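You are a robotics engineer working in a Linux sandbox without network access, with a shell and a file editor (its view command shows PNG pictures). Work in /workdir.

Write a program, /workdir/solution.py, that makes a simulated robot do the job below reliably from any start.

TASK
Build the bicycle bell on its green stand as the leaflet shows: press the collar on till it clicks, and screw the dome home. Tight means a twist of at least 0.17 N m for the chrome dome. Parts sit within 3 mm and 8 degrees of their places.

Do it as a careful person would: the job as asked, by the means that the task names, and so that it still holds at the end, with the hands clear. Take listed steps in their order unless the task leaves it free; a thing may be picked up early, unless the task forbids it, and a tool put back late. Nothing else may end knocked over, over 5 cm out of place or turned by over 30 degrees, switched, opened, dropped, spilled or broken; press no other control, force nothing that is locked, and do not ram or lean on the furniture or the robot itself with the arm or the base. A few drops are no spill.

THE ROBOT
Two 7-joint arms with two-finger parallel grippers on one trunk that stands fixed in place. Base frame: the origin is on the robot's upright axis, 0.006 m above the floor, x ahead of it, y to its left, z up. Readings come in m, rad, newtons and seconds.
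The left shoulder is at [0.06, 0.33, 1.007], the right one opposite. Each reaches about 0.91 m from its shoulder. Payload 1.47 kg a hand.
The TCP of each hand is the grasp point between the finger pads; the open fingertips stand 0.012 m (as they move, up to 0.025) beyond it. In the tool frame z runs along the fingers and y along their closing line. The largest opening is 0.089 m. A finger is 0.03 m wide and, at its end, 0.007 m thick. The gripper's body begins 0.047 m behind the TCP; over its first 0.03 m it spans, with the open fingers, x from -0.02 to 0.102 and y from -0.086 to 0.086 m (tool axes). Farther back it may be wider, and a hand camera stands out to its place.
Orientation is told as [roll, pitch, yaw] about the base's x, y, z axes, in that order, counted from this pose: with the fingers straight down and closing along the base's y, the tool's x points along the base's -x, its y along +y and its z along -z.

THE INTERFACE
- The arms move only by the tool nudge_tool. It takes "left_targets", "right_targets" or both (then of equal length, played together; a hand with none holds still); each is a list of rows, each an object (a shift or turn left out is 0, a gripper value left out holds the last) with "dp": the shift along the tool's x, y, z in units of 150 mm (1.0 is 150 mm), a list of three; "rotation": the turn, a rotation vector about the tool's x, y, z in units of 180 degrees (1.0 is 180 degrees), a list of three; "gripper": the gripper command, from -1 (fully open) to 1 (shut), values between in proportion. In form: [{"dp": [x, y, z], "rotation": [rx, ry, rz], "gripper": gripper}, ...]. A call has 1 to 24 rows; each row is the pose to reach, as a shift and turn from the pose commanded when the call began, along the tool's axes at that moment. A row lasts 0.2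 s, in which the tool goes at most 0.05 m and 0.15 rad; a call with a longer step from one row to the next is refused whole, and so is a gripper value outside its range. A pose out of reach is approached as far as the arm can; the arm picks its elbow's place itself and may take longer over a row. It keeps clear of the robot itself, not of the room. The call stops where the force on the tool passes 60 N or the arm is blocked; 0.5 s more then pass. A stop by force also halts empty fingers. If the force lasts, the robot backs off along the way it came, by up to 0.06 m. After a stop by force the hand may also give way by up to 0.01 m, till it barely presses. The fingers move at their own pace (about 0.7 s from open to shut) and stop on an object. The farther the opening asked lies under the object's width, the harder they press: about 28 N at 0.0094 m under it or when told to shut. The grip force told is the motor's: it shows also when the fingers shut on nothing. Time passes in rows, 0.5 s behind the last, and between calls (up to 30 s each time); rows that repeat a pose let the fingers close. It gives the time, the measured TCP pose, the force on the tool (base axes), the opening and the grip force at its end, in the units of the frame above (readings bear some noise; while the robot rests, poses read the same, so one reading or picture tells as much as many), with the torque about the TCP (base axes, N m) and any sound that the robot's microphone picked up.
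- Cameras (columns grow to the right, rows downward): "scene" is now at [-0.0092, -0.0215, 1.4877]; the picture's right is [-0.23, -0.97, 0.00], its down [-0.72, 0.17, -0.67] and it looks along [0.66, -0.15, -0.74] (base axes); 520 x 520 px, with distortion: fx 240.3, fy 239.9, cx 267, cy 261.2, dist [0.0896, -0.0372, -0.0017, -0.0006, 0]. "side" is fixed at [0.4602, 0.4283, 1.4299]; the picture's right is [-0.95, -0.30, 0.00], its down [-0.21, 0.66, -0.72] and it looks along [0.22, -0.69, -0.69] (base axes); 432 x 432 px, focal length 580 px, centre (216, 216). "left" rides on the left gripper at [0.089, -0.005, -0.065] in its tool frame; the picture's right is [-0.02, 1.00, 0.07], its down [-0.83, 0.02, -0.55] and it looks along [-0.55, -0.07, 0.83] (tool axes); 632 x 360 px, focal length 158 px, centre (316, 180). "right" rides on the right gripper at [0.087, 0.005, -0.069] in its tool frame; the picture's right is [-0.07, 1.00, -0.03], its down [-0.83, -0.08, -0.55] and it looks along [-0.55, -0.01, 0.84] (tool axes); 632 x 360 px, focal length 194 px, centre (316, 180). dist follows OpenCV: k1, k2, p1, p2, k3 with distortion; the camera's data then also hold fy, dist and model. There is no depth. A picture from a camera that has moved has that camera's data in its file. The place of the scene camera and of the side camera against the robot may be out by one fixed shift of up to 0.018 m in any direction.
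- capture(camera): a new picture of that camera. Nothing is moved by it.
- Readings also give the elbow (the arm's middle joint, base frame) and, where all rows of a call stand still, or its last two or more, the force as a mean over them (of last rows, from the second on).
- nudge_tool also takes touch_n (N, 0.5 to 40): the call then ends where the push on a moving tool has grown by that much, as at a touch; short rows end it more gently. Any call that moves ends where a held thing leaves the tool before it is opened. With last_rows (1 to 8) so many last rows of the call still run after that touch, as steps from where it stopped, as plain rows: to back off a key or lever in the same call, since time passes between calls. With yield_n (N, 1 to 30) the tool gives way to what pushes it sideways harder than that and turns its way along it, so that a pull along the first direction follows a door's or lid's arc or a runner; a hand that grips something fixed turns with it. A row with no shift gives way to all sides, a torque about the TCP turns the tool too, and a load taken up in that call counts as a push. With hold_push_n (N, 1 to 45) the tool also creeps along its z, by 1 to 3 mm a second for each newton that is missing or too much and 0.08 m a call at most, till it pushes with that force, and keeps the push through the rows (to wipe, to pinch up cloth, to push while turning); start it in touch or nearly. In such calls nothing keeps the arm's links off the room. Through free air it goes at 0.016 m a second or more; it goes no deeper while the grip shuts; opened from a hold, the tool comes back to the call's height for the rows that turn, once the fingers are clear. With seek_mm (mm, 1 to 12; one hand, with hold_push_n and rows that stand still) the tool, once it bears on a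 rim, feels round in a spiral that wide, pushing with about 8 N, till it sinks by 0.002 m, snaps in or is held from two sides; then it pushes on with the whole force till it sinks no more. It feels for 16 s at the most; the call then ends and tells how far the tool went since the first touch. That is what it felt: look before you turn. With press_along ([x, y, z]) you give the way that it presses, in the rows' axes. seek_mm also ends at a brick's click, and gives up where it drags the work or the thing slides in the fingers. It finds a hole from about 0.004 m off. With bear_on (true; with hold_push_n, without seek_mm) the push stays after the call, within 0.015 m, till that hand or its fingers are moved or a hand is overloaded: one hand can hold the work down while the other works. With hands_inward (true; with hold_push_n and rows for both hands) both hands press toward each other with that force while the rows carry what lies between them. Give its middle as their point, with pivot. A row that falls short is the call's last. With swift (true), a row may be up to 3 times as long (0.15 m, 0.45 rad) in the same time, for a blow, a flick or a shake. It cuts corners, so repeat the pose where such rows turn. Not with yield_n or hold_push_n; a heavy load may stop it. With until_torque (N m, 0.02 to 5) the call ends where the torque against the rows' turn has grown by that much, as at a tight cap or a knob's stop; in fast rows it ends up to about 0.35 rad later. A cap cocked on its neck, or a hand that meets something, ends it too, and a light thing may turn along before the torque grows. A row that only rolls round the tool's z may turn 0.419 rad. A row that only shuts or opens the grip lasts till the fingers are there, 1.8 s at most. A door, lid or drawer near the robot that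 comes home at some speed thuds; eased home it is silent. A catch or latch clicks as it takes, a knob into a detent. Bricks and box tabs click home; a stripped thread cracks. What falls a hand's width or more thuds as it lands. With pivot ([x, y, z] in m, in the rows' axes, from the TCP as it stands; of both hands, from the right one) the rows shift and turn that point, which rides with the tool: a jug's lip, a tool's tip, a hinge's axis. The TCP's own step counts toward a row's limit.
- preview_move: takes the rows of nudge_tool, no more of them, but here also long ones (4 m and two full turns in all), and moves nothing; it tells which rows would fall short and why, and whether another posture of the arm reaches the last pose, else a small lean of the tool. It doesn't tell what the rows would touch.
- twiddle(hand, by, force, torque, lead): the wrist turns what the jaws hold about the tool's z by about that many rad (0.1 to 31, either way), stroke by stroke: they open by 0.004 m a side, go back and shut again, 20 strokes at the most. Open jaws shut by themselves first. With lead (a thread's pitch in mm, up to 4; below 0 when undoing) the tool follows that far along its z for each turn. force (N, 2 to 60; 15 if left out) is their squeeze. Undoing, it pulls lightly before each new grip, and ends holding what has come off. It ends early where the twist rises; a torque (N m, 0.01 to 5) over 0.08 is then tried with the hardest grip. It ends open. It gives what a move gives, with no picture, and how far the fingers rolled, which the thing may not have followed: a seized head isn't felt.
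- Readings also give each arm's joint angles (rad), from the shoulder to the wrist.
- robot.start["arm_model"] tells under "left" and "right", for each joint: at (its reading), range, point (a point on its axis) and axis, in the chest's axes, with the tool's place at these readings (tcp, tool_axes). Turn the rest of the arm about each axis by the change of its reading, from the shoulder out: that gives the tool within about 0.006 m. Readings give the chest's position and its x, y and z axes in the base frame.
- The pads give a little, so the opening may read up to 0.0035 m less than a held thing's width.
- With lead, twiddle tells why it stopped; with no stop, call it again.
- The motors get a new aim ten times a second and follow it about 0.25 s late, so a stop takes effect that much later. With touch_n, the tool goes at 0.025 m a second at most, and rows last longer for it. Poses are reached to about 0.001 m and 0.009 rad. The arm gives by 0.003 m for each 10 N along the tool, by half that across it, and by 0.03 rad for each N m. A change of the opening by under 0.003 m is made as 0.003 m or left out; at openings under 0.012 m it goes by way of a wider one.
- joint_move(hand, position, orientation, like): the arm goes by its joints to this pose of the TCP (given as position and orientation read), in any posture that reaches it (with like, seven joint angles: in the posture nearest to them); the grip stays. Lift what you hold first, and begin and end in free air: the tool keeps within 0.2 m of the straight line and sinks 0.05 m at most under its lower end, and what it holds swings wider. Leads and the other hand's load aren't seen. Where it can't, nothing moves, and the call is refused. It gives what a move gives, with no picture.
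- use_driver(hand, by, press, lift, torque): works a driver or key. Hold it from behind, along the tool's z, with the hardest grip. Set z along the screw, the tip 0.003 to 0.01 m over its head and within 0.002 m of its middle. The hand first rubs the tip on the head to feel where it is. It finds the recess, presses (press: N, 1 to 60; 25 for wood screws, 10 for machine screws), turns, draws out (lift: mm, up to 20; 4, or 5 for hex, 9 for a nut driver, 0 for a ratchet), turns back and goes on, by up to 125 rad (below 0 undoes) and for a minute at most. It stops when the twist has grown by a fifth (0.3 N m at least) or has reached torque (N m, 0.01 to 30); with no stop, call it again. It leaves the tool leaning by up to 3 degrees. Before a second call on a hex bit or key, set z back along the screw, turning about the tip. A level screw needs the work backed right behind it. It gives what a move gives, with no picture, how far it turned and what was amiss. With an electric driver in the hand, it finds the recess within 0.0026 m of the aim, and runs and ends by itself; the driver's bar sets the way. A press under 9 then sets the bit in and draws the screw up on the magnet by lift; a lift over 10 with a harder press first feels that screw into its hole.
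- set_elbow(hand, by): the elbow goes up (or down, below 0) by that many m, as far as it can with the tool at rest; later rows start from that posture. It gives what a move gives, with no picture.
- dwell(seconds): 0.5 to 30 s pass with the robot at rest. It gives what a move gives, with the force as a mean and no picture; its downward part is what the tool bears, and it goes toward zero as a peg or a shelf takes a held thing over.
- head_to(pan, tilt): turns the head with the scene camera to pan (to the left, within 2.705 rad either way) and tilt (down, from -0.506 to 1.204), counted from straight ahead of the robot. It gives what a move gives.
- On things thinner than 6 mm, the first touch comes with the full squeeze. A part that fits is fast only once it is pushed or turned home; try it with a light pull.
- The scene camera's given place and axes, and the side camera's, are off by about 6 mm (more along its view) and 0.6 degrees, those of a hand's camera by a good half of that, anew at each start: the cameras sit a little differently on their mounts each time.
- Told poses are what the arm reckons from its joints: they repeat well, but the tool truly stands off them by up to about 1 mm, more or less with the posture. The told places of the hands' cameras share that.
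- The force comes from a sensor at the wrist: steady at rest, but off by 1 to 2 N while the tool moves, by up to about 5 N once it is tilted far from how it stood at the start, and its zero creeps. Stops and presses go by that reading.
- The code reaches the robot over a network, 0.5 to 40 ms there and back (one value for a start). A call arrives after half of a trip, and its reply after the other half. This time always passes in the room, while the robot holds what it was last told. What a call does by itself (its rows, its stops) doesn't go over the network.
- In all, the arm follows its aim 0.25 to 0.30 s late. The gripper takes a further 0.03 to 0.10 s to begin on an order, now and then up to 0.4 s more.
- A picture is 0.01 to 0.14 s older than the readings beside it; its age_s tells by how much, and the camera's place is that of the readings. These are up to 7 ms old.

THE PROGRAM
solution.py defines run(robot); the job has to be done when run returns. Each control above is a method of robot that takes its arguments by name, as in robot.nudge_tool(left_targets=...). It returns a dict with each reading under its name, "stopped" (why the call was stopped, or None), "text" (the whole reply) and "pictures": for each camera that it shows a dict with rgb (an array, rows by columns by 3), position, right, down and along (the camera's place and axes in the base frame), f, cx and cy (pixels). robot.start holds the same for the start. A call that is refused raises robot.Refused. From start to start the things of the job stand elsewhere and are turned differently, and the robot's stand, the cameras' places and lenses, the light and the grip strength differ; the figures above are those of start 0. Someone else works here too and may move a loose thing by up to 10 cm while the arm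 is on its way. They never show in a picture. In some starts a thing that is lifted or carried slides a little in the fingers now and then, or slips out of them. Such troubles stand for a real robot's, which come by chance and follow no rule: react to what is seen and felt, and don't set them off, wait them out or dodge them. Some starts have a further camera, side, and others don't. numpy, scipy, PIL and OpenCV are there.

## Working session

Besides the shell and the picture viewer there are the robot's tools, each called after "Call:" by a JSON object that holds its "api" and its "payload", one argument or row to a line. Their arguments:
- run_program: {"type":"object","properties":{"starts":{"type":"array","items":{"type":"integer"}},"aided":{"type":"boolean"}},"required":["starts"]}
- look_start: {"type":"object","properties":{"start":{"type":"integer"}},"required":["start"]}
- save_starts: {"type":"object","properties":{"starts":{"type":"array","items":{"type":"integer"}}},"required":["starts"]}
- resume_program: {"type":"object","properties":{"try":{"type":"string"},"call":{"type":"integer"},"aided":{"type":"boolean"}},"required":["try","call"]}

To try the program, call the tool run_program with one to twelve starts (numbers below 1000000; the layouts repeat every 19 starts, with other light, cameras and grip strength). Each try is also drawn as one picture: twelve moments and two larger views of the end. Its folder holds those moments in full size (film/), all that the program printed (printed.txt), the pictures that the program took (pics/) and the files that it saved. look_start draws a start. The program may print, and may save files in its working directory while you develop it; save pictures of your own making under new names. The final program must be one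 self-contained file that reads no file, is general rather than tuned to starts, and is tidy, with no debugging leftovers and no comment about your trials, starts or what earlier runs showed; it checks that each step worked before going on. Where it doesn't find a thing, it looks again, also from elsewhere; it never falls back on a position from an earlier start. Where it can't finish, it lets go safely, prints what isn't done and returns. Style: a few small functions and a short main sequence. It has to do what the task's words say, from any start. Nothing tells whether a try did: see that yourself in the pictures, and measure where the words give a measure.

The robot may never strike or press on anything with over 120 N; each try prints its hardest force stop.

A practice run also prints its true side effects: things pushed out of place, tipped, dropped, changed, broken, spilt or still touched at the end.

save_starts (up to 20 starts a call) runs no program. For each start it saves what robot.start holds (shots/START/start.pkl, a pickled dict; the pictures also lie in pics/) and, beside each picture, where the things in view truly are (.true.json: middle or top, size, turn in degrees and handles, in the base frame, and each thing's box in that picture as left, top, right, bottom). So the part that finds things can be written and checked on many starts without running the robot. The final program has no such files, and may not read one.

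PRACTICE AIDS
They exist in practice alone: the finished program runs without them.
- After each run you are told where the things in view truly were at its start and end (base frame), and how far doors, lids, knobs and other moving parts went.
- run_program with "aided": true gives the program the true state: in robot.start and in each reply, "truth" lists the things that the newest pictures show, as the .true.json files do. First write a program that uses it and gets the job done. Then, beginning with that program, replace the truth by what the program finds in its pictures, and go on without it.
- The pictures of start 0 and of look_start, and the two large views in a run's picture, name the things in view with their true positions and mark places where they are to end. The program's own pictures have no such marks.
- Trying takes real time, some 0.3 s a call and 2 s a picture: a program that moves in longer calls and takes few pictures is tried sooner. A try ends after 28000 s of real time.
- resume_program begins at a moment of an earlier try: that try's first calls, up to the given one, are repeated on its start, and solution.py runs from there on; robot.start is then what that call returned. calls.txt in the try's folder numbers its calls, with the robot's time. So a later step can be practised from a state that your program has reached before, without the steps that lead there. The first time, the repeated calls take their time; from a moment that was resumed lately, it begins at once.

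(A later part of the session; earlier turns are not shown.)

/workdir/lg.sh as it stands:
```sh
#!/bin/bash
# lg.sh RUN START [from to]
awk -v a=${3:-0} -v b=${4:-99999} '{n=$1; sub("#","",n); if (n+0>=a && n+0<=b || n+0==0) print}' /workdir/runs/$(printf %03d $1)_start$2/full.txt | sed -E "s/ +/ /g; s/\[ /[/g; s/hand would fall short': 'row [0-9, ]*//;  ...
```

Call:
{"api": "run_program", "payload": {
  "starts": [78,82,79],
  "aided": true
}}

```text
start 78: the program ran to its end; ended at 926 s after 216 calls; force stops 0; side effects: bell lever is still touched; picture: runs/040_start78/film.png
truly, at the start (base frame, m): thumb lever middle [0.611, 0.049, 0.759], turned -175.0 degrees; lever spring middle [0.682, -0.127, 0.77], turned 141.0 degrees; cog middle [0.613, -0.117, 0.77], turned -116.0 degrees; spinner middle [0.704, -0.037, 0.77], turned -151.0 degrees; striker ring middle [0.586, -0.273, 0.77], turned -84.0 degrees; striker ring middle [0.579, -0.319, 0.77], turned 96.0 degrees; collar middle [0.655, -0.283, 0.77], turned 82.0 degrees; chrome dome middle [0.687, -0.366, 0.771], turned -40.0 degrees; bell base middle [0.637, -0.201, 0.802], turned -98.0 degrees; bicycle bell board middle [0.634, -0.2, 0.761], turned -98.0 degrees; black lock nut middle [0.609, 0.119, 0.77], turned -96.0 degrees; lock washer middle [0.605, 0.174, 0.771], turned -96.0 degrees
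truly, at the end (base frame, m): thumb lever middle [0.581, 0.051, 0.789], turned -171.0 degrees; lever spring middle [0.682, -0.127, 0.77], turned 141.0 degrees; cog middle [0.613, -0.117, 0.77], turned -116.0 degrees; spinner middle [0.704, -0.037, 0.77], turned -151.0 degrees; striker ring middle [0.586, -0.273, 0.77], turned -84.0 degrees; striker ring middle [0.579, -0.319, 0.77], turned 96.0 degrees; collar middle [0.655, -0.283, 0.77], turned 82.0 degrees; chrome dome middle [0.687, -0.366, 0.771], turned -40.0 degrees; black lock nut middle [0.609, 0.119, 0.77], turned -96.0 degrees; hub cone middle [0.669, 0.113, 0.771], turned -96.0 degrees; lock washer middle [0.605, 0.174, 0.771], turned -96.0 degrees; snap ring middle [0.666, 0.188, 0.771], turned -96.0 degrees; driver middle [0.74, 0.116, 0.772], turned -96.0 degrees; ball cage middle [0.751, 0.196, 0.764], turned -96.0 degrees; hub sprocket middle [0.658, 0.278, 0.77], turned -96.0 degrees; bell base middle [0.637, -0.201, 0.802], turned -98.0 degrees
place cannot be seen
Trouble: a place cannot be seen
Trouble: a place cannot be seen
Trouble: a place cannot be seen
Trouble: a place cannot be seen
Trouble: a place cannot be seen
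Trouble: a place cannot be seen
Trouble: a place cannot be seen
Trouble: a place cannot be seen
Trouble: a place cannot be seen
Trouble: a place cannot be seen
Trouble: a place cannot be seen
Trouble: a place cannot be seen
Trouble: a place cannot be seen
Not done: lever, spring, cog, spinner, ring, ring, collar, dome

start 82: the program ran to its end; ended at 2243 s after 1099 calls; force stops 0; side effects: none; picture: runs/040_start82/film.png
truly, at the start (base frame, m): thumb lever middle [0.597, -0.025, 0.745], turned -30.0 degrees; lever spring middle [0.693, 0.116, 0.754], turned -168.0 degrees; cog middle [0.624, 0.099, 0.754], turned -112.0 degrees; spinner middle [0.75, 0.079, 0.754], turned -101.0 degrees; striker ring middle [0.658, -0.059, 0.754], turned 115.0 degrees; chrome dome middle [0.788, -0.123, 0.755], turned 61.0 degrees; black lock nut middle [0.537, 0.322, 0.754], turned -77.0 degrees; lock washer middle [0.515, 0.375, 0.755], turned -77.0 degrees; hub cone middle [0.598, 0.336, 0.755], turned -77.0 degrees; bell base middle [0.678, 0.029, 0.786], turned -76.0 degrees; snap ring middle [0.571, 0.408, 0.755], turned -77.0 degrees; bicycle bell board middle [0.675, 0.028, 0.744], turned -76.0 degrees; driver middle [0.667, 0.362, 0.756], turned -77.0 degrees; hub sprocket middle [0.533, 0.495, 0.754], turned -77.0 degrees; ball cage middle [0.652, 0.444, 0.756], turned -77.0 degrees
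truly, at the end (base frame, m): thumb lever middle [0.652, 0.039, 0.813], turned -84.0 degrees; lever spring middle [0.657, 0.032, 0.809], turned 174.0 degrees; cog middle [0.677, 0.021, 0.808], turned -141.0 degrees; spinner middle [0.674, 0.034, 0.813], turned -70.0 degrees; striker ring middle [0.689, 0.024, 0.805], turned 30.0 degrees; striker ring middle [0.668, 0.05, 0.818], turned 90.0 degrees; collar middle [0.674, 0.034, 0.82], turned 70.0 degrees; chrome dome middle [0.736, 0.044, 0.755], turned 43.0 degrees; hub cone middle [0.598, 0.336, 0.755], turned -77.0 degrees; snap ring middle [0.571, 0.408, 0.755], turned -77.0 degrees; hub sprocket middle [0.533, 0.495, 0.754], turned -77.0 degrees; driver middle [0.667, 0.362, 0.756], turned -77.0 degrees; ball cage middle [0.652, 0.444, 0.756], turned -77.0 degrees; ball ring middle [0.629, 0.529, 0.751], turned -77.0 degrees; axle stand middle [0.575, 0.623, 0.809], turned -77.0 degrees; hub gear board middle [0.546, 0.612, 0.746], turned -77.0 degrees
: the collar is caught
Trouble: the collar is caught
Trouble: the collar is caught
Trouble: the collar is caught
Trouble: the collar is caught
Trouble: the collar is caught
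Trouble: the collar is caught
Trouble: the collar is caught
Trouble: the collar is caught
Trouble: the collar is caught
Trouble: the collar is caught
Trouble: the collar is caught
Trouble: the collar is caught
Trouble: the jaws closed to 0 mm on a part of 13 mm
Trouble: the collar is caught
Not done: lever, ring, collar, dome

start 79: the program ran to its end; ended at 1623 s after 790 calls; force stops 0; side effects: none; picture: runs/040_start79/film.png
truly, at the start (base frame, m): thumb lever middle [0.7, 0.335, 0.759], turned -153.0 degrees; cog middle [0.619, 0.201, 0.759], turned -157.0 degrees; spinner middle [0.553, 0.142, 0.744], turned 111.0 degrees; striker ring middle [0.649, 0.032, 0.759], turned -93.0 degrees; striker ring middle [0.659, -0.017, 0.759], turned -60.0 degrees; collar middle [0.723, 0.047, 0.759], turned -78.0 degrees; chrome dome middle [0.625, -0.098, 0.757], turned -120.0 degrees; planet gear middle [0.469, 0.757, 0.757], turned -78.0 degrees; hub sprocket middle [0.537, 0.58, 0.757], turned -78.0 degrees; carrier plate middle [0.525, 0.788, 0.76], turned -78.0 degrees; hub gear board middle [0.553, 0.692, 0.749], turned -78.0 degrees; axle stand middle [0.58, 0.701, 0.809], turned -78.0 degrees; lock washer middle [0.518, 0.467, 0.758], turned -78.0 degrees
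truly, at the end (base frame, m): thumb lever middle [0.653, 0.13, 0.822], turned -80.0 degrees; cog middle [0.679, 0.111, 0.816], turned -164.0 degrees; spinner middle [0.676, 0.124, 0.822], turned 100.0 degrees; striker ring middle [0.674, 0.14, 0.827], turned -95.0 degrees; striker ring middle [0.679, 0.107, 0.827], turned -92.0 degrees; collar middle [0.676, 0.124, 0.83], turned -94.0 degrees; chrome dome middle [0.676, 0.124, 0.83], turned 149.0 degrees; black lock nut middle [0.538, 0.416, 0.757], turned -78.0 degrees; lock washer middle [0.518, 0.467, 0.758], turned -78.0 degrees; hub cone middle [0.596, 0.428, 0.758], turned -78.0 degrees; snap ring middle [0.572, 0.497, 0.758], turned -78.0 degrees; hub sprocket middle [0.537, 0.58, 0.757], turned -78.0 degrees; driver middle [0.663, 0.451, 0.759], turned -78.0 degrees; ball cage middle [0.649, 0.53, 0.759], turned -78.0 degrees; ball ring middle [0.629, 0.611, 0.755], turned -78.0 degrees; axle stand middle [0.58, 0.701, 0.809], turned -78.0 degrees
Trouble: no way is free for the left hand
Trouble: the dome bears too soon
The bell is built.
```

```bash
cd /workdir && ./lg.sh 40 78 | uniq | head -60
```

```text
#62 kit 0.55 0.6 [638.22 -200.56 761.39] [-1.14 -0.25 1.4 ] 0.91 14 [-0.11 -0.69 0.39 0.27 -0.31 -0.1 -0.86 0.12 -0.38 -4.34 1.04 -5.75 0.2 -0.19 0.26 0.86 -0.13 0.37]
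#80 stand 0.48 1 [-0.33 0.16] -0.13
#80 edge -279.0 [-0.08 -0.15 -0. ] 0.19
#80 search dome [0.57] [156.1 71.5 -0.1] lean 0 | true d [0.7 -1. -0.6] tilt 0
#80 search lever [0.71] [-237.8 -68.2 -11.1] lean 0 | true d [2.7 0.7 -0.9] tilt 0
#80 search spinner [0.62] [-170.6 41.9 -0.1] lean 0 | true d [0.5 0.4 -0.8] tilt 0
#80 search cog [0.59] [-78.7 -36.7 4.5] lean 0 | true d [0.4 0.2 -0.6] tilt 0
#80 search collar [0.49] [78.9 28.3 5.3] lean 0 | true d [0.4 -0.6 -0.1] tilt 0
#80 search spring [0.56] [-78.6 32.8 5.5] lean 0 | true d [0.6 0.2 -0.5] tilt 0
#80 search ring [0.58] [78.5 -41.5 7.5] lean 0 | true d [0.5 -0.9 -0.7] tilt 0
#80 search ring [0.52] [125. -41.3 7.5] lean 0 | true d [-0.1 -0.9 -0.7] tilt 0
#90 confirm lever 0.64 [-234.5 -97. -11.1] lean 0 | true d [2. 0.6 -0.9] tilt 0
#93 plan lever right FIT w 1.96 6.96 tilt [-0. -0.] ends 0 at [-2. -17. 58.] yaw 126 grip [-5. 29. 31.] room 2.5
#98 hover 0.58 True [-0.09 -0.41 -0. ]
#104 closed 2.0 1.96 [-0.4 -0.3 0. ]
#105 lifted 2.0 [0.1 0.3 -0.1]
Trouble: no way is free for the right hand
Trouble: a place cannot be seen
#118 confirm lever 0 [-234.5 -97. -11.1] lean 0 | true d [2. 1.6 29.1] tilt 0
Trouble: a place cannot be seen
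Not done: lever, spring, cog, spinner, ring, ring, collar, dome
```

```bash
cd /workdir && cat src/e_bench.py
```

```text
# ---------------------------------------------------------------- the bench

CLEAR, PROUD = 10.0, 4.5


class Ground:
    """The heights of the table, the boards and the bell, where a part may lie."""

    def __init__(self, bench):
        self.origin = bench.board_pose @ shift(-320, -150, -bench.size * BOARD_THICKNESS)
        self.points = apply(self.origin, plane((0, 740, 2), (0, 270, 2), 0))
        flat, far = self.points.reshape(-1, 3), 1e7
        supports = bench.things()[1:3] + [(part.shape, part.pose) for part in bench.parts[:3] if part.fitted]
        flat[:, 2] += far * np.max([shape.exits(apply(inv(pose), flat), far * UP) for shape, pose in supports], 0)

    def under(self, points):
        columns, rows, _ = np.moveaxis(apply(inv(self.origin), points) / 2, -1, 0).round().astype(int)
        return self.points[rows.clip(0, len(self.points) - 1), columns.clip(0, len(self.points[0]) - 1), 2]


class Bench:
    """What is known of the work place, and the ways of the hands through it."""

    def __init__(self, robot):
        self.robot = robot
        self.hands = [Hand(robot, side) for side in ("left", "right")]
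        # Until the stand is found, the search is aimed at arm's length ahead of the hands, at table height.
        between_hands = np.mean([at(hand.pose)[1] for hand in self.hands])
        self.set_kit(shift(690, between_hands, 755) @ turn(z=-np.pi / 2), 1.0)

    def set_kit(self, pose, size):
        self.pose, self.board_pose, self.size = pose, pose, size
        self.stand, self.parts = stand_shape(size), kit_parts(size)
        self.set_next_edge(-250)
        for hand, side in zip(self.hands, (1, -1)):
            hand.home = shift(*apply(pose, (-320 * side, -150, 305))) @ turn(z=-side * np.pi / 2) @ DOWN

    def set_next_edge(self, edge):
        self.next_edge = edge
        self.boards, self.surroundings = boards_shape(self.size, edge), surroundings_shape(self.size, edge)
        self.ground = Ground(self)

    def seat(self, part):
        """Where the part belongs; the rings' pins turn with the spinner."""
        spinner = self.parts[3]
        if part.name == "ring" and self.on_pin(spinner):
            return spinner.pose @ inv(spinner.seat) @ part.seat
        return self.pose @ part.seat

    def on_pin(self, part, proud=PROUD, askew=180):
        """Tells whether the part is in its place, though maybe so much too high and so many degrees askew."""
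        return not part.lost and any(
            norm(at(error)[:2]) < 1.8 and abs(at(error)[2]) < proud and lean(error) < 6.5 * DEG
            and (part.symmetry == ROUND or abs(heading(error)) <= askew * DEG)
            for error in inv(self.seat(part)) @ part.pose @ part.twins)

    def seated(self, part):
        return self.on_pin(part, 2, 5)

    def astray(self, part):
        """Tells whether the part has fallen into the bell."""
        x, y, z = apply(inv(self.pose), part.middle()) / self.size
        return np.hypot(x, y) < 28 and z > FLOOR - 3 and not (part.fitted or self.on_pin(part))

    def other(self, hand):
        return self.hands[hand is self.hands[0]]

    def pegs(self, part):
        return [self.board_pose @ shift(*self.size * np.array(peg[1:4])) for peg in PEGS if peg[0] == part.name]

    def things(self, but=None):
        """Shapes and poses of the surroundings, the boards, the stand and the parts at rest."""
        away = [but] + [hand.load for hand in self.hands]
        if but and but.name == "spinner":
            away += [part for part in self.parts if part.name == "ring" and part.fitted]
        return [(self.surroundings, self.board_pose), (self.boards, self.board_pose), (self.stand, self.pose),
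                *[(part.shape, part.pose) for part in self.parts if not part.lost and part not in away]]

    def room(self, hand, pose):
        """The room about a hand and its load, if it stood at this pose."""
        other = self.other(hand)
        things = [*self.things(), (hand_shape(round(other.opening)), other.pose)]
        room = gap(hand_shape(round(hand.opening)), pose, things)
        return gap(hand.load.shape, pose @ hand.grip, self.things(), room) if hand.load else room

    def passable(self, hand, stations, room=CLEAR):
        return all(hand.reaches(pose, -4) and self.room(hand, pose) > room
                   for leg in itertools.pairwise(stations) for pose in hand.line(*leg, 12))

    def clear_over(self, hand, pose, height=0.0):
        """The lowest pose over this one that has room all round, and at least this height over the board."""
        lowest = max(at(pose)[2], at(self.pose)[2] + height)
        poses = [hand.raised(pose, z) for z in lowest + np.arange(0, 200, 5)]
        return next((pose for pose in poses if self.room(hand, pose) > CLEAR + 1), poses[-1])

    def crossings(self, hand, start, end):
        """Ways between two clear poses. Those for a load keep it low, and beside the bell rather than over it."""
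        way = at(end) - at(start)
        if hand.load and way[2] > 20:
            for short in (60, 85, 110):
                near = shift(*-way[:2] * min(1, short / (norm(way[:2]) + 1))) @ end
                yield [start, shift(z=-way[2]) @ near, near, end]
        yield [start, end]
        if hand.load:
            line = hand.line(start, end)
            halfway = line[len(line) // 2]
            for aside in (60, -60, 80):
                yield [start, shift(*(apply(self.pose, (0, aside, 0)) - at(halfway))[:2]) @ halfway, end]

    def route(self, hand, goal):
        """A free way: straight, or else up, across and down. None if there is none."""
        if not hand.load and self.passable(hand, [hand.pose, goal]):
            return [goal]
        leaving, arriving = (min(1, self.room(hand, pose) - 0.7) for pose in (hand.pose, goal))
        for height in (55, 70, 85, 105, 130, 160, 200, 260):
            start, end = (self.clear_over(hand, pose, height) for pose in (hand.pose, goal))
            if self.passable(hand, [hand.pose, start], leaving) and self.passable(hand, [end, goal], max(arriving, 0)):
                for crossing in self.crossings(hand, start, end):
                    if self.passable(hand, crossing):
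                        return crossing + [goal]
        return None

    def travel(self, hand, goal):
        if not (route := self.route(hand, goal)):
            raise Trouble(f"no way is free for the {hand.side} hand")
        hand.glide(*route, step=20 if hand.load else 30)

    def park(self, but=None):
        for hand in self.hands:
            if hand is not but and norm(at(hand.pose) - at(hand.home)) > 10:
                self.travel(hand, hand.home)

    def move(self, hand, goal):
        self.park(but=hand)
        self.travel(hand, goal)

    def set_jaws(self, hand, opening):
        """Sets empty jaws, after rising as far as they need for room."""
        sweep = [hand_shape(width) for width in {round(width) for width in np.linspace(opening, hand.opening, 8)}]
        for height in range(0, 150, 15):
            pose = hand.raised(hand.pose, at(hand.pose)[2] + height)
            if all(gap(shape, pose, self.things()) > 8 for shape in sweep):
                break
        if height:
            hand.glide(pose)
        hand.set_jaws(opening)

    def viewpoint(self, hand, target, distance, roll, pitch=0):
        """The best pose with this roll from which the hand's camera sees the target, or None."""
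        outward = turn(z=np.arctan2(*(target - hand.shoulder)[1::-1]))
        choices = itertools.product((0, 20, 45, 80, 130), (0, 12, 24, 36), (20, 35, 8))
        for farther, tilt, dip in sorted(choices, key=lambda c: c[0] + c[1] + abs(c[2] - 20)):
            sight = apply(turn(y=-dip * DEG), (0, 0, distance + farther))
            pose = (shift(*target) @ outward @ turn(y=-tilt * DEG) @ turn(z=roll + np.pi) @ turn(y=pitch * DEG)
                    @ DOWN @ shift(*-at(hand.mount) - sight))
            eye = apply(pose, at(hand.mount))
            hidden = (shape.hides(apply(inv(place), [target + 12 * UP]), apply(inv(place), eye))[0]
                      for shape, place in self.things()[:3] if norm((target - at(self.pose))[:2]) > 30)
            high = at(pose)[2] > at(self.pose)[2] + 42
            if high and hand.reaches(pose, 6) and self.room(hand, pose) > CLEAR + 3 and not any(hidden):
                return pose
        return None

    def look_from(self, hand, pose):
        """A list with the picture from this pose, or an empty one if there is no way to it."""
        self.park(but=hand)
        if pose is None or not self.route(hand, pose):
            return []
        self.move(hand, pose)
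        return [hand.look()]

    def inspect(self, target, distance=115, count=3, hands=None, pitch=0, least=1):
        """Pictures of a place from different sides."""
        hand = min(hands or self.hands, key=lambda hand: (not hand.load, norm(target - hand.shoulder)))
        self.park(but=hand)
        if not hand.load:
            self.set_jaws(hand, OPEN)
        poses = [self.viewpoint(hand, target, distance, roll, pitch) for roll in np.linspace(-2.3, 2.3, 11)]
        poses = [pose for pose in poses if pose is not None]
        sights = np.array([apply(pose, at(hand.mount)) - target for pose in poses]).reshape(-1, 3)
        costs, views = norm(sights, axis=1), []
        for _ in poses:
            best = np.argmin(costs + [6 * abs(hand.wrist(pose)[1] - hand.wrist(hand.pose)[1]) for pose in poses])
            views += self.look_from(hand, poses[best])
            costs += 200 * (0.6 - norm(unit(sights) - unit(sights[best]), axis=1)).clip(0)
            if len(views) == count:
                break
        if len(views) < least:
            raise Trouble("a place cannot be seen")
        return views
```

```bash
cd /workdir && cat src/d_hand.py; sed -n 1,94p src/h_build.py; sed -n '300,$p' src/f_find.py
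```

```text
# ---------------------------------------------------------------- the hands

FULL_STRETCH, OPEN = 647.0, 89.0
ELBOW_UP = [0.0, 0.0, 0.0, 1.77, 0.0, 1.37, 1.57]


def above(pose, height):
    """A tool pose raised within the plane of its pads."""
    return shift(*height * unit(UP - pose[2, 1] * pose[:3, 1])) @ pose


class Hand:
    def __init__(self, robot, side):
        self.robot, self.side = robot, side
        start = robot.start
        self.shoulder = 1000 * (np.array(start["chest position"]) + start["arm_model"][side]["point"][0])
        self.arm_error = np.zeros(3)
        self.read(start)
        self.told_mount = inv(self.pose) @ camera_pose(start["pictures"][side])
        self.mount_error = np.zeros(6)
        self.home = self.backdrops = self.bell = self.load = None
        self.width, self.grip, self.free_force = 0.0, np.eye(4), self.force

    @property
    def mount(self):
        return self.told_mount @ nudge(self.mount_error)

    def set_errors(self, mount_error, arm_error):
        self.mount_error, self.arm_error = mount_error, arm_error
        self.read(self.reply)

    def read(self, reply):
        self.reply = reply
        self.pose = shift(*1000 * np.array(reply[self.side + "_position"]) + self.arm_error)
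        self.pose[:3, :3] = Rotation.from_euler("xyz", reply[self.side + "_orientation"]).as_matrix() @ DOWN[:3, :3]
        self.opening = 1000 * reply[self.side + "_opening"]
        self.force = np.array(reply[self.side + "_force"])
        self.torque = np.array(reply[self.side + "_torque"])
        return reply

    def twist(self, point):
        """The torque on the tool (N m) about the upright axis through a point."""
        return self.torque[2] + np.cross(at(self.pose) - point, self.force)[2] / 1000

    def down(self):
        """The way straight down, in the tool's axes."""
        return list(-self.pose[2, :3])

    def wound_up(self):
        """Tells whether the wrist has flipped over, which leaves it little play."""
        return self.reply[self.side + "_joint angles"][5] < 0

    def unfold(self):
        """Goes home by the joints, into the posture with the elbow up."""
        angles = Rotation.from_matrix((self.home @ DOWN)[:3, :3]).as_euler("xyz")
        self.read(self.robot.joint_move(hand=self.side, position=list(at(self.home) / 1000),
                                        orientation=list(angles), like=ELBOW_UP))

    def wrist(self, pose):
        """How far the wrist is from the shoulder at this pose, and how far the hand is rolled."""
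        flange = apply(pose, (0, 0, -247)) - self.shoulder
        forearm = flange - 300 * UP
        outward = unit(forearm - (forearm @ pose[:3, 2]) * pose[:3, 2])
        return norm(flange - 76 * outward), np.arctan2(-outward @ pose[:3, 1], outward @ pose[:3, 0])

    def reaches(self, pose, spare=0.0):
        stretch, roll = self.wrist(pose)
        return 290 < stretch < FULL_STRETCH - spare and abs(roll) < 2.7

    def raised(self, pose, height):
        """The pose lifted to at least this height, and drawn in as far as the reach asks."""
        pose = shift(z=max(0, height - at(pose)[2])) @ pose
        inward = unit((self.shoulder - at(pose)) * (1, 1, 0))
        return shift(*1.2 * inward * max(0, self.wrist(pose)[0] - FULL_STRETCH)) @ pose

    def line(self, start, end, step=30.0):
        """Poses along the straight way, rolling the way round that the wrist allows."""
        change = inv(start) @ end
        roll = np.arctan2(change[1, 0] - change[0, 1], change[0, 0] + change[1, 1])
        roll += 2 * np.pi * round((self.wrist(end)[1] - self.wrist(start)[1] - roll) / (2 * np.pi))
        swing = turn_of(change @ turn(z=-roll))
        count = int(max(norm(at(change)) / step, (norm(swing) + abs(roll)) / 0.135)) + 1
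        return [start @ shift(*at(change) * s) @ turn(*swing * s) @ turn(z=roll * s)
                for s in np.arange(1, count + 1) / count]

    def targets(self, origin, poses, **grip):
        rows, twist = [], np.zeros(3)
        for step in inv(origin) @ poses:
            short = turn_of(step)
            twist = min(short, short - 2 * np.pi * unit(short), key=lambda way: norm(way - twist))
            rows.append({"dp": list(at(step) / 150), "rotation": list(twist / np.pi), **grip})
        return {self.side + "_targets": rows}

    def can_follow(self, *stations):
        """Asks the robot whether the arm would get through these poses."""
        legs = [self.line(start, end, 50) for start, end in itertools.pairwise((self.pose, *stations))]
        stride = 1 + sum(map(len, legs)) // (24 - len(legs))
        poses = [pose for leg in legs for pose in leg[::-stride][::-1]]
        return "fall short" not in self.robot.preview_move(**self.targets(self.pose, poses))["text"]

    def play(self, poses, opening=None, **options):
        """Runs through the poses; tells whether it did so without a stop."""
        grip = {} if opening is None else {"gripper": float(np.clip(1 - 2 * opening / OPEN, -1, 1))}
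        origin = self.pose
        for first in range(0, len(poses), 24):
            batch = poses[first:first + 24]
            self.read(self.robot.nudge_tool(**self.targets(origin, batch, **grip), **options))
            origin = batch[-1]
            if self.load and ("left the tool" in str(self.reply["stopped"]) or self.opening < 0.4 * self.width):
                self.load.lost = True
                raise Trouble(f"the {self.unload().name} slipped out of the fingers")
            if self.reply["stopped"] or norm(at(self.pose) - at(origin)) > 15:
                return False
        return True

    def glide(self, *stations, step=30.0):
        """Goes through free air by way of these poses, and comes to rest."""
        legs = [self.line(start, end, step) + [end] * 2 for start, end in itertools.pairwise((self.pose, *stations))
                if not np.allclose(start, end)]
        if not self.play(sum(legs, []) + [stations[-1]]):
            raise Trouble(f"the {self.side} hand did not get through ({self.reply['stopped'] or 'out of reach'})")

    def feel(self, pose, force=4.0):
        """Creeps to the pose; tells whether it got there without touching anything."""
        way = at(pose) - at(self.pose)
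        shares = np.linspace(1, 0, int(norm(way) / 0.8) + 2)[1:]
        return self.play([shift(*-way * share) @ pose for share in shares] + [pose], touch_n=force)

    def lower(self, pose, heights):
        """Creeps down in stages, until the same touch is felt twice. Gives the height that is left."""
        for height in heights:
            if not any(self.feel(above(pose, height)) for _ in range(2)):
                break
        return at(self.pose)[2] - at(pose)[2]

    def press(self, force, **options):
        """Pushes straight down with this force."""
        self.play([self.pose] * 10, self.opening, hold_push_n=force, press_along=self.down(), **options)

    def set_jaws(self, opening):
        if abs(opening - self.opening) > 0.5:
            self.play([self.pose] * 4, opening)

    def close_on(self, width):
        self.set_jaws(0)
        say(' closed', self.opening, width, self.force)  #dev
        if abs(self.opening - width) > 2 + 0.06 * width or self.opening < 0.4 * width:
            raise Trouble(f"the jaws closed to {self.opening:.0f} mm on a part of {width:.0f} mm")

    def unload(self):
        part, self.load = self.load, None
        part.pose = self.pose @ self.grip
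        return part

    def rest(self):
        self.read(self.robot.dwell(seconds=0.5))

    def look(self):
        self.rest()
        self.free_force = self.force
        return View(self.robot.capture(camera=self.side)["pictures"][self.side], self)


# ---------------------------------------------------------------- handling the parts

TIGHT, SHORT_STROKE = 0.25, 24 * DEG


def grasp(bench, part, plan):
    """Closes the jaws on the part, after a last look from just over it."""
    hand = plan.hand
    bench.set_jaws(hand, plan.opening)
    bench.move(hand, above(plan.pick, 30))
    views, screens = [hand.look()], bench.things(part)[1:]
    pose = fit_pose(views, part.shape, part.pose, [2, 2, 0.01, 0.001, 0.001, 3], screens=screens)
    gone = match(views, part, pose, screens) < 0.15 or norm(at(pose) - at(part.pose)) > 2 + 0.05 * plan.width
    say(' hover', match(views, part, pose, screens), in_sight(views, part, pose, screens), at(pose) - at(part.pose))  #dev
    if gone and in_sight(views, part, pose, screens):
        raise Trouble(f"the {part.name} is no longer where it was")
    part.failed_picks.append(plan.pick)
    if hand.lower(plan.pick, (16, 10, 6, 3, 0)) > 2:
        say(' stopped', at(hand.pose) - at(plan.pick), hand.force, hand.free_force, hand.wrist(plan.pick), hand.reply[hand.side + "_joint angles"])  #dev
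        raise Trouble(f"the fingers did not get down to the {part.name}")
    hand.close_on(plan.width)


def lift(part, plan):
    """Lifts the part, and feels on the way that nothing heavy comes along."""
    hand = plan.hand
    hand.load, hand.width, hand.grip = part, plan.width, inv(hand.pose) @ plan.pick @ plan.grip
    hand.grip[1, 3] = plan.grip[1, 3]
    part.pose = hand.pose @ hand.grip
    part.failed_picks.pop()
    start = hand.pose
    if not hand.feel(above(start, 3), 9) or hand.force[2] < hand.free_force[2] - 2.5:
        say(' caught', hand.force, hand.free_force)  #dev
        hand.play([start] * 3)
        hand.unload().failed_picks.append(plan.pick)
        raise Trouble(f"the {part.name} is caught")
    say(' lifted', hand.opening, hand.force - hand.free_force)  #dev
    hand.glide(above(start, 30), step=6)


def let_go(hand, spare=RELEASE):
    if hand.load:
        hand.unload()
    hand.set_jaws(hand.opening + spare)
    hand.glide(above(hand.pose, 25), step=6)


def set_down(bench, hand, put):
    bench.move(hand, above(put, 15))
    hand.lower(put, (6, 2, -0.5))
    say(' set down', at(hand.pose - put)[2], hand.force)  #dev
    let_go(hand, RELEASE + 3)


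def put_away(bench, hand):
    """Sets a held part down on a free place of the board, the way up that it lay."""
    track_stand(bench, bench.inspect(apply(bench.pose, RIM * UP), 170, 2))
    pick = hand.load.pose @ inv(hand.grip)
    tilt = np.arctan2(pick[2, 0], -pick[2, 2])
    puts = resting_puts(bench, hand, hand.load, hand.grip, hand.width, tilt, *resting_places(bench, hand.load))
    set_down(bench, hand, next(puts, pick))


def turn_over(bench, giver):
    """Passes the dome, held by its open side, to the other hand, which sets it down upright."""
    dome, taker, back = giver.load, bench.other(giver), shift(z=-70)
    give, take = choose_meeting(bench, giver, back)
    bench.move(giver, give)
    take = giver.pose @ inv(give) @ take
    taker.set_jaws(giver.width + 14)
    bench.travel(taker, take @ back)
    if not all(taker.feel(take @ shift(z=-short), 6) for short in (30, 10, 0)):
        raise Trouble("the second hand did not get at the dome")
    taker.close_on(giver.width)
    taker.load, taker.width, taker.grip = dome, giver.width, inv(taker.pose) @ giver.pose @ giver.grip
    giver.load, dome.pose = None, dome.pose @ dome.flip
    giver.set_jaws(OPEN)
    giver.glide(give @ back, step=10)
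    put_away(bench, taker)


def push_clear(bench, part):
    """Pushes a part that no grip gets at to a place with more room."""
    hand, start, end = choose_push(bench, part)
    say('push', part.name, hand.side, at(inv(bench.pose) @ end) - at(inv(bench.pose) @ start), lean(start @ DOWN) / DEG)  #dev
    bench.set_jaws(hand, 0)
    bench.move(hand, start @ shift(z=-60))
    hand.glide(start @ shift(z=-20))
    if all(hand.feel(start @ shift(z=-back)) for back in (12, 6, 3, 0)):
        hand.feel(end)
        part.pose, part.failed_picks = shift(*at(hand.pose) - at(start) - 3 * unit(at(end) - at(start))) @ part.pose, []
    hand.glide(hand.pose @ shift(z=-60), step=6)
                 [0.15, 0.15, 0.01, 0.001, 0.001, 3], (4, 3, 2, 2))
    return start @ turn(z=change[5] * DEG)


def track_fitted(bench, views):
    """Sees whether the fitted parts that can swivel or jump off have stayed in their places."""
    uncovered = bench.parts[:1] if bench.on_pin(bench.parts[-1]) else bench.parts
    for part in [part for part in uncovered if part.fitted]:
        screens = bench.things(part)[2:]
        part.pose = bench.seat(part) if part.symmetry == ROUND else swivelled_pose(views, part, screens)
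        if part.name == "ring" and in_sight(views, part, part.pose, screens):
            part.lost = match(views, part, part.pose, screens) < 0.15
        part.fitted = bench.seated(part)
        if part.name in ('lever', 'spinner', 'ring'): say('  ', part.name, heading(inv(bench.seat(part)) @ part.pose) / DEG, match(views, part, part.pose, screens), part.fitted)  #dev
    bench.ground = Ground(bench)


def survey_bench(bench, distance):
    """Pictures of the whole bench, with the places of the stand and the boards brought up to date."""
    right, middle, left = (bench.inspect(apply(bench.board_pose, (x, -20, 0)), distance, 2) for x in (210, 0, -190))
    views = right + middle + left
    track_stand(bench, middle)
    bench.board_pose = fit_pose(views, board_shape(bench.size), bench.board_pose, [3, 3, 0.001, 0.0001, 0.0001, 1],
                                (8, 6, 4, 3, 2), bench.things()[2:])
    bench.set_next_edge(next_edge(bench, left))
    say('edge', next_edge(bench, left), at(inv(bench.pose) @ bench.board_pose), heading(inv(bench.pose) @ bench.board_pose) / DEG)  #dev
    return views


def survey_bell(bench, distance):
    """Pictures of the bell and the stand's foot from all round."""
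    views = bench.inspect(apply(bench.pose, RIM * UP), distance - 90, 4)
    track_stand(bench, views)
    track_fitted(bench, views)
    return views


def review(bench, part, hands=None):
    """Looks at the bell and notes how this part sits on its pin, and whether the others have stayed."""
    views = bench.inspect(apply(bench.seat(part), part.shape.middle), hands=hands)
    track_stand(bench, views)
    screens = bench.things(part)[2:]
    poses = [fit_pose(views, part.shape, bench.seat(part) @ shift(z=height), [1, 1, 1, 2, 2, 6], screens=screens)
             for height in np.arange(0, part.entry + 2, 3)]
    qualities = [match(views, part, pose, screens) * 0.93 ** rank for rank, pose in enumerate(poses)]
    part.pose, part.lost = poses[np.argmax(qualities)], max(qualities) < (0.36 if part.name == "dome" else 0.2)
    say('review', part.name, np.array(qualities), at(inv(bench.seat(part)) @ part.pose), heading(inv(bench.seat(part)) @ part.pose) / DEG, check(part))  #dev
    track_fitted(bench, views)


def confirm(bench, part, last_pose):
    """Takes a close look where the part seems to be, and tells whether it is there."""
    views = bench.inspect(part.middle(), pitch=-30 if part.name == "dome" else 0, least=0)
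    quality, pose = recognise(bench, views, part, part.middle()) if views else (0, last_pose)
    say('confirm', part.name, quality, check(part, pose))  #dev
    part.false_spots.append(part.middle())
    part.pose, part.lost = (pose, False) if quality > 0.27 else (last_pose, True)
    return not part.lost


def locate(bench, part):
    """Finds the part's pose; if it is not where it was, searches the bench from new places."""
    last_pose, part.false_spots = part.pose, []
    near_bell = norm(at(last_pose) - apply(bench.pose, RIM * UP)) < 80
    if part.lost and near_bell:
        review(bench, part)
    if not part.lost and confirm(bench, part, last_pose):
        return
    surveys = [survey_bell, survey_bench] if near_bell else [survey_bench, survey_bell]
    for distance, survey in itertools.product((220, 190, 270), surveys):
        views = survey(bench, distance)
        for _ in range(3):
            for other in sorted(bench.parts, key=lambda other: -other.shape.radius):
                if other.lost and (other.name == part.name or survey is survey_bench):
                    search(bench, views, other)
            if part.lost:
                break
            if confirm(bench, part, last_pose):
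                return
    part.goes += 5
    raise Trouble(f"the {part.name} is not to be seen")
```

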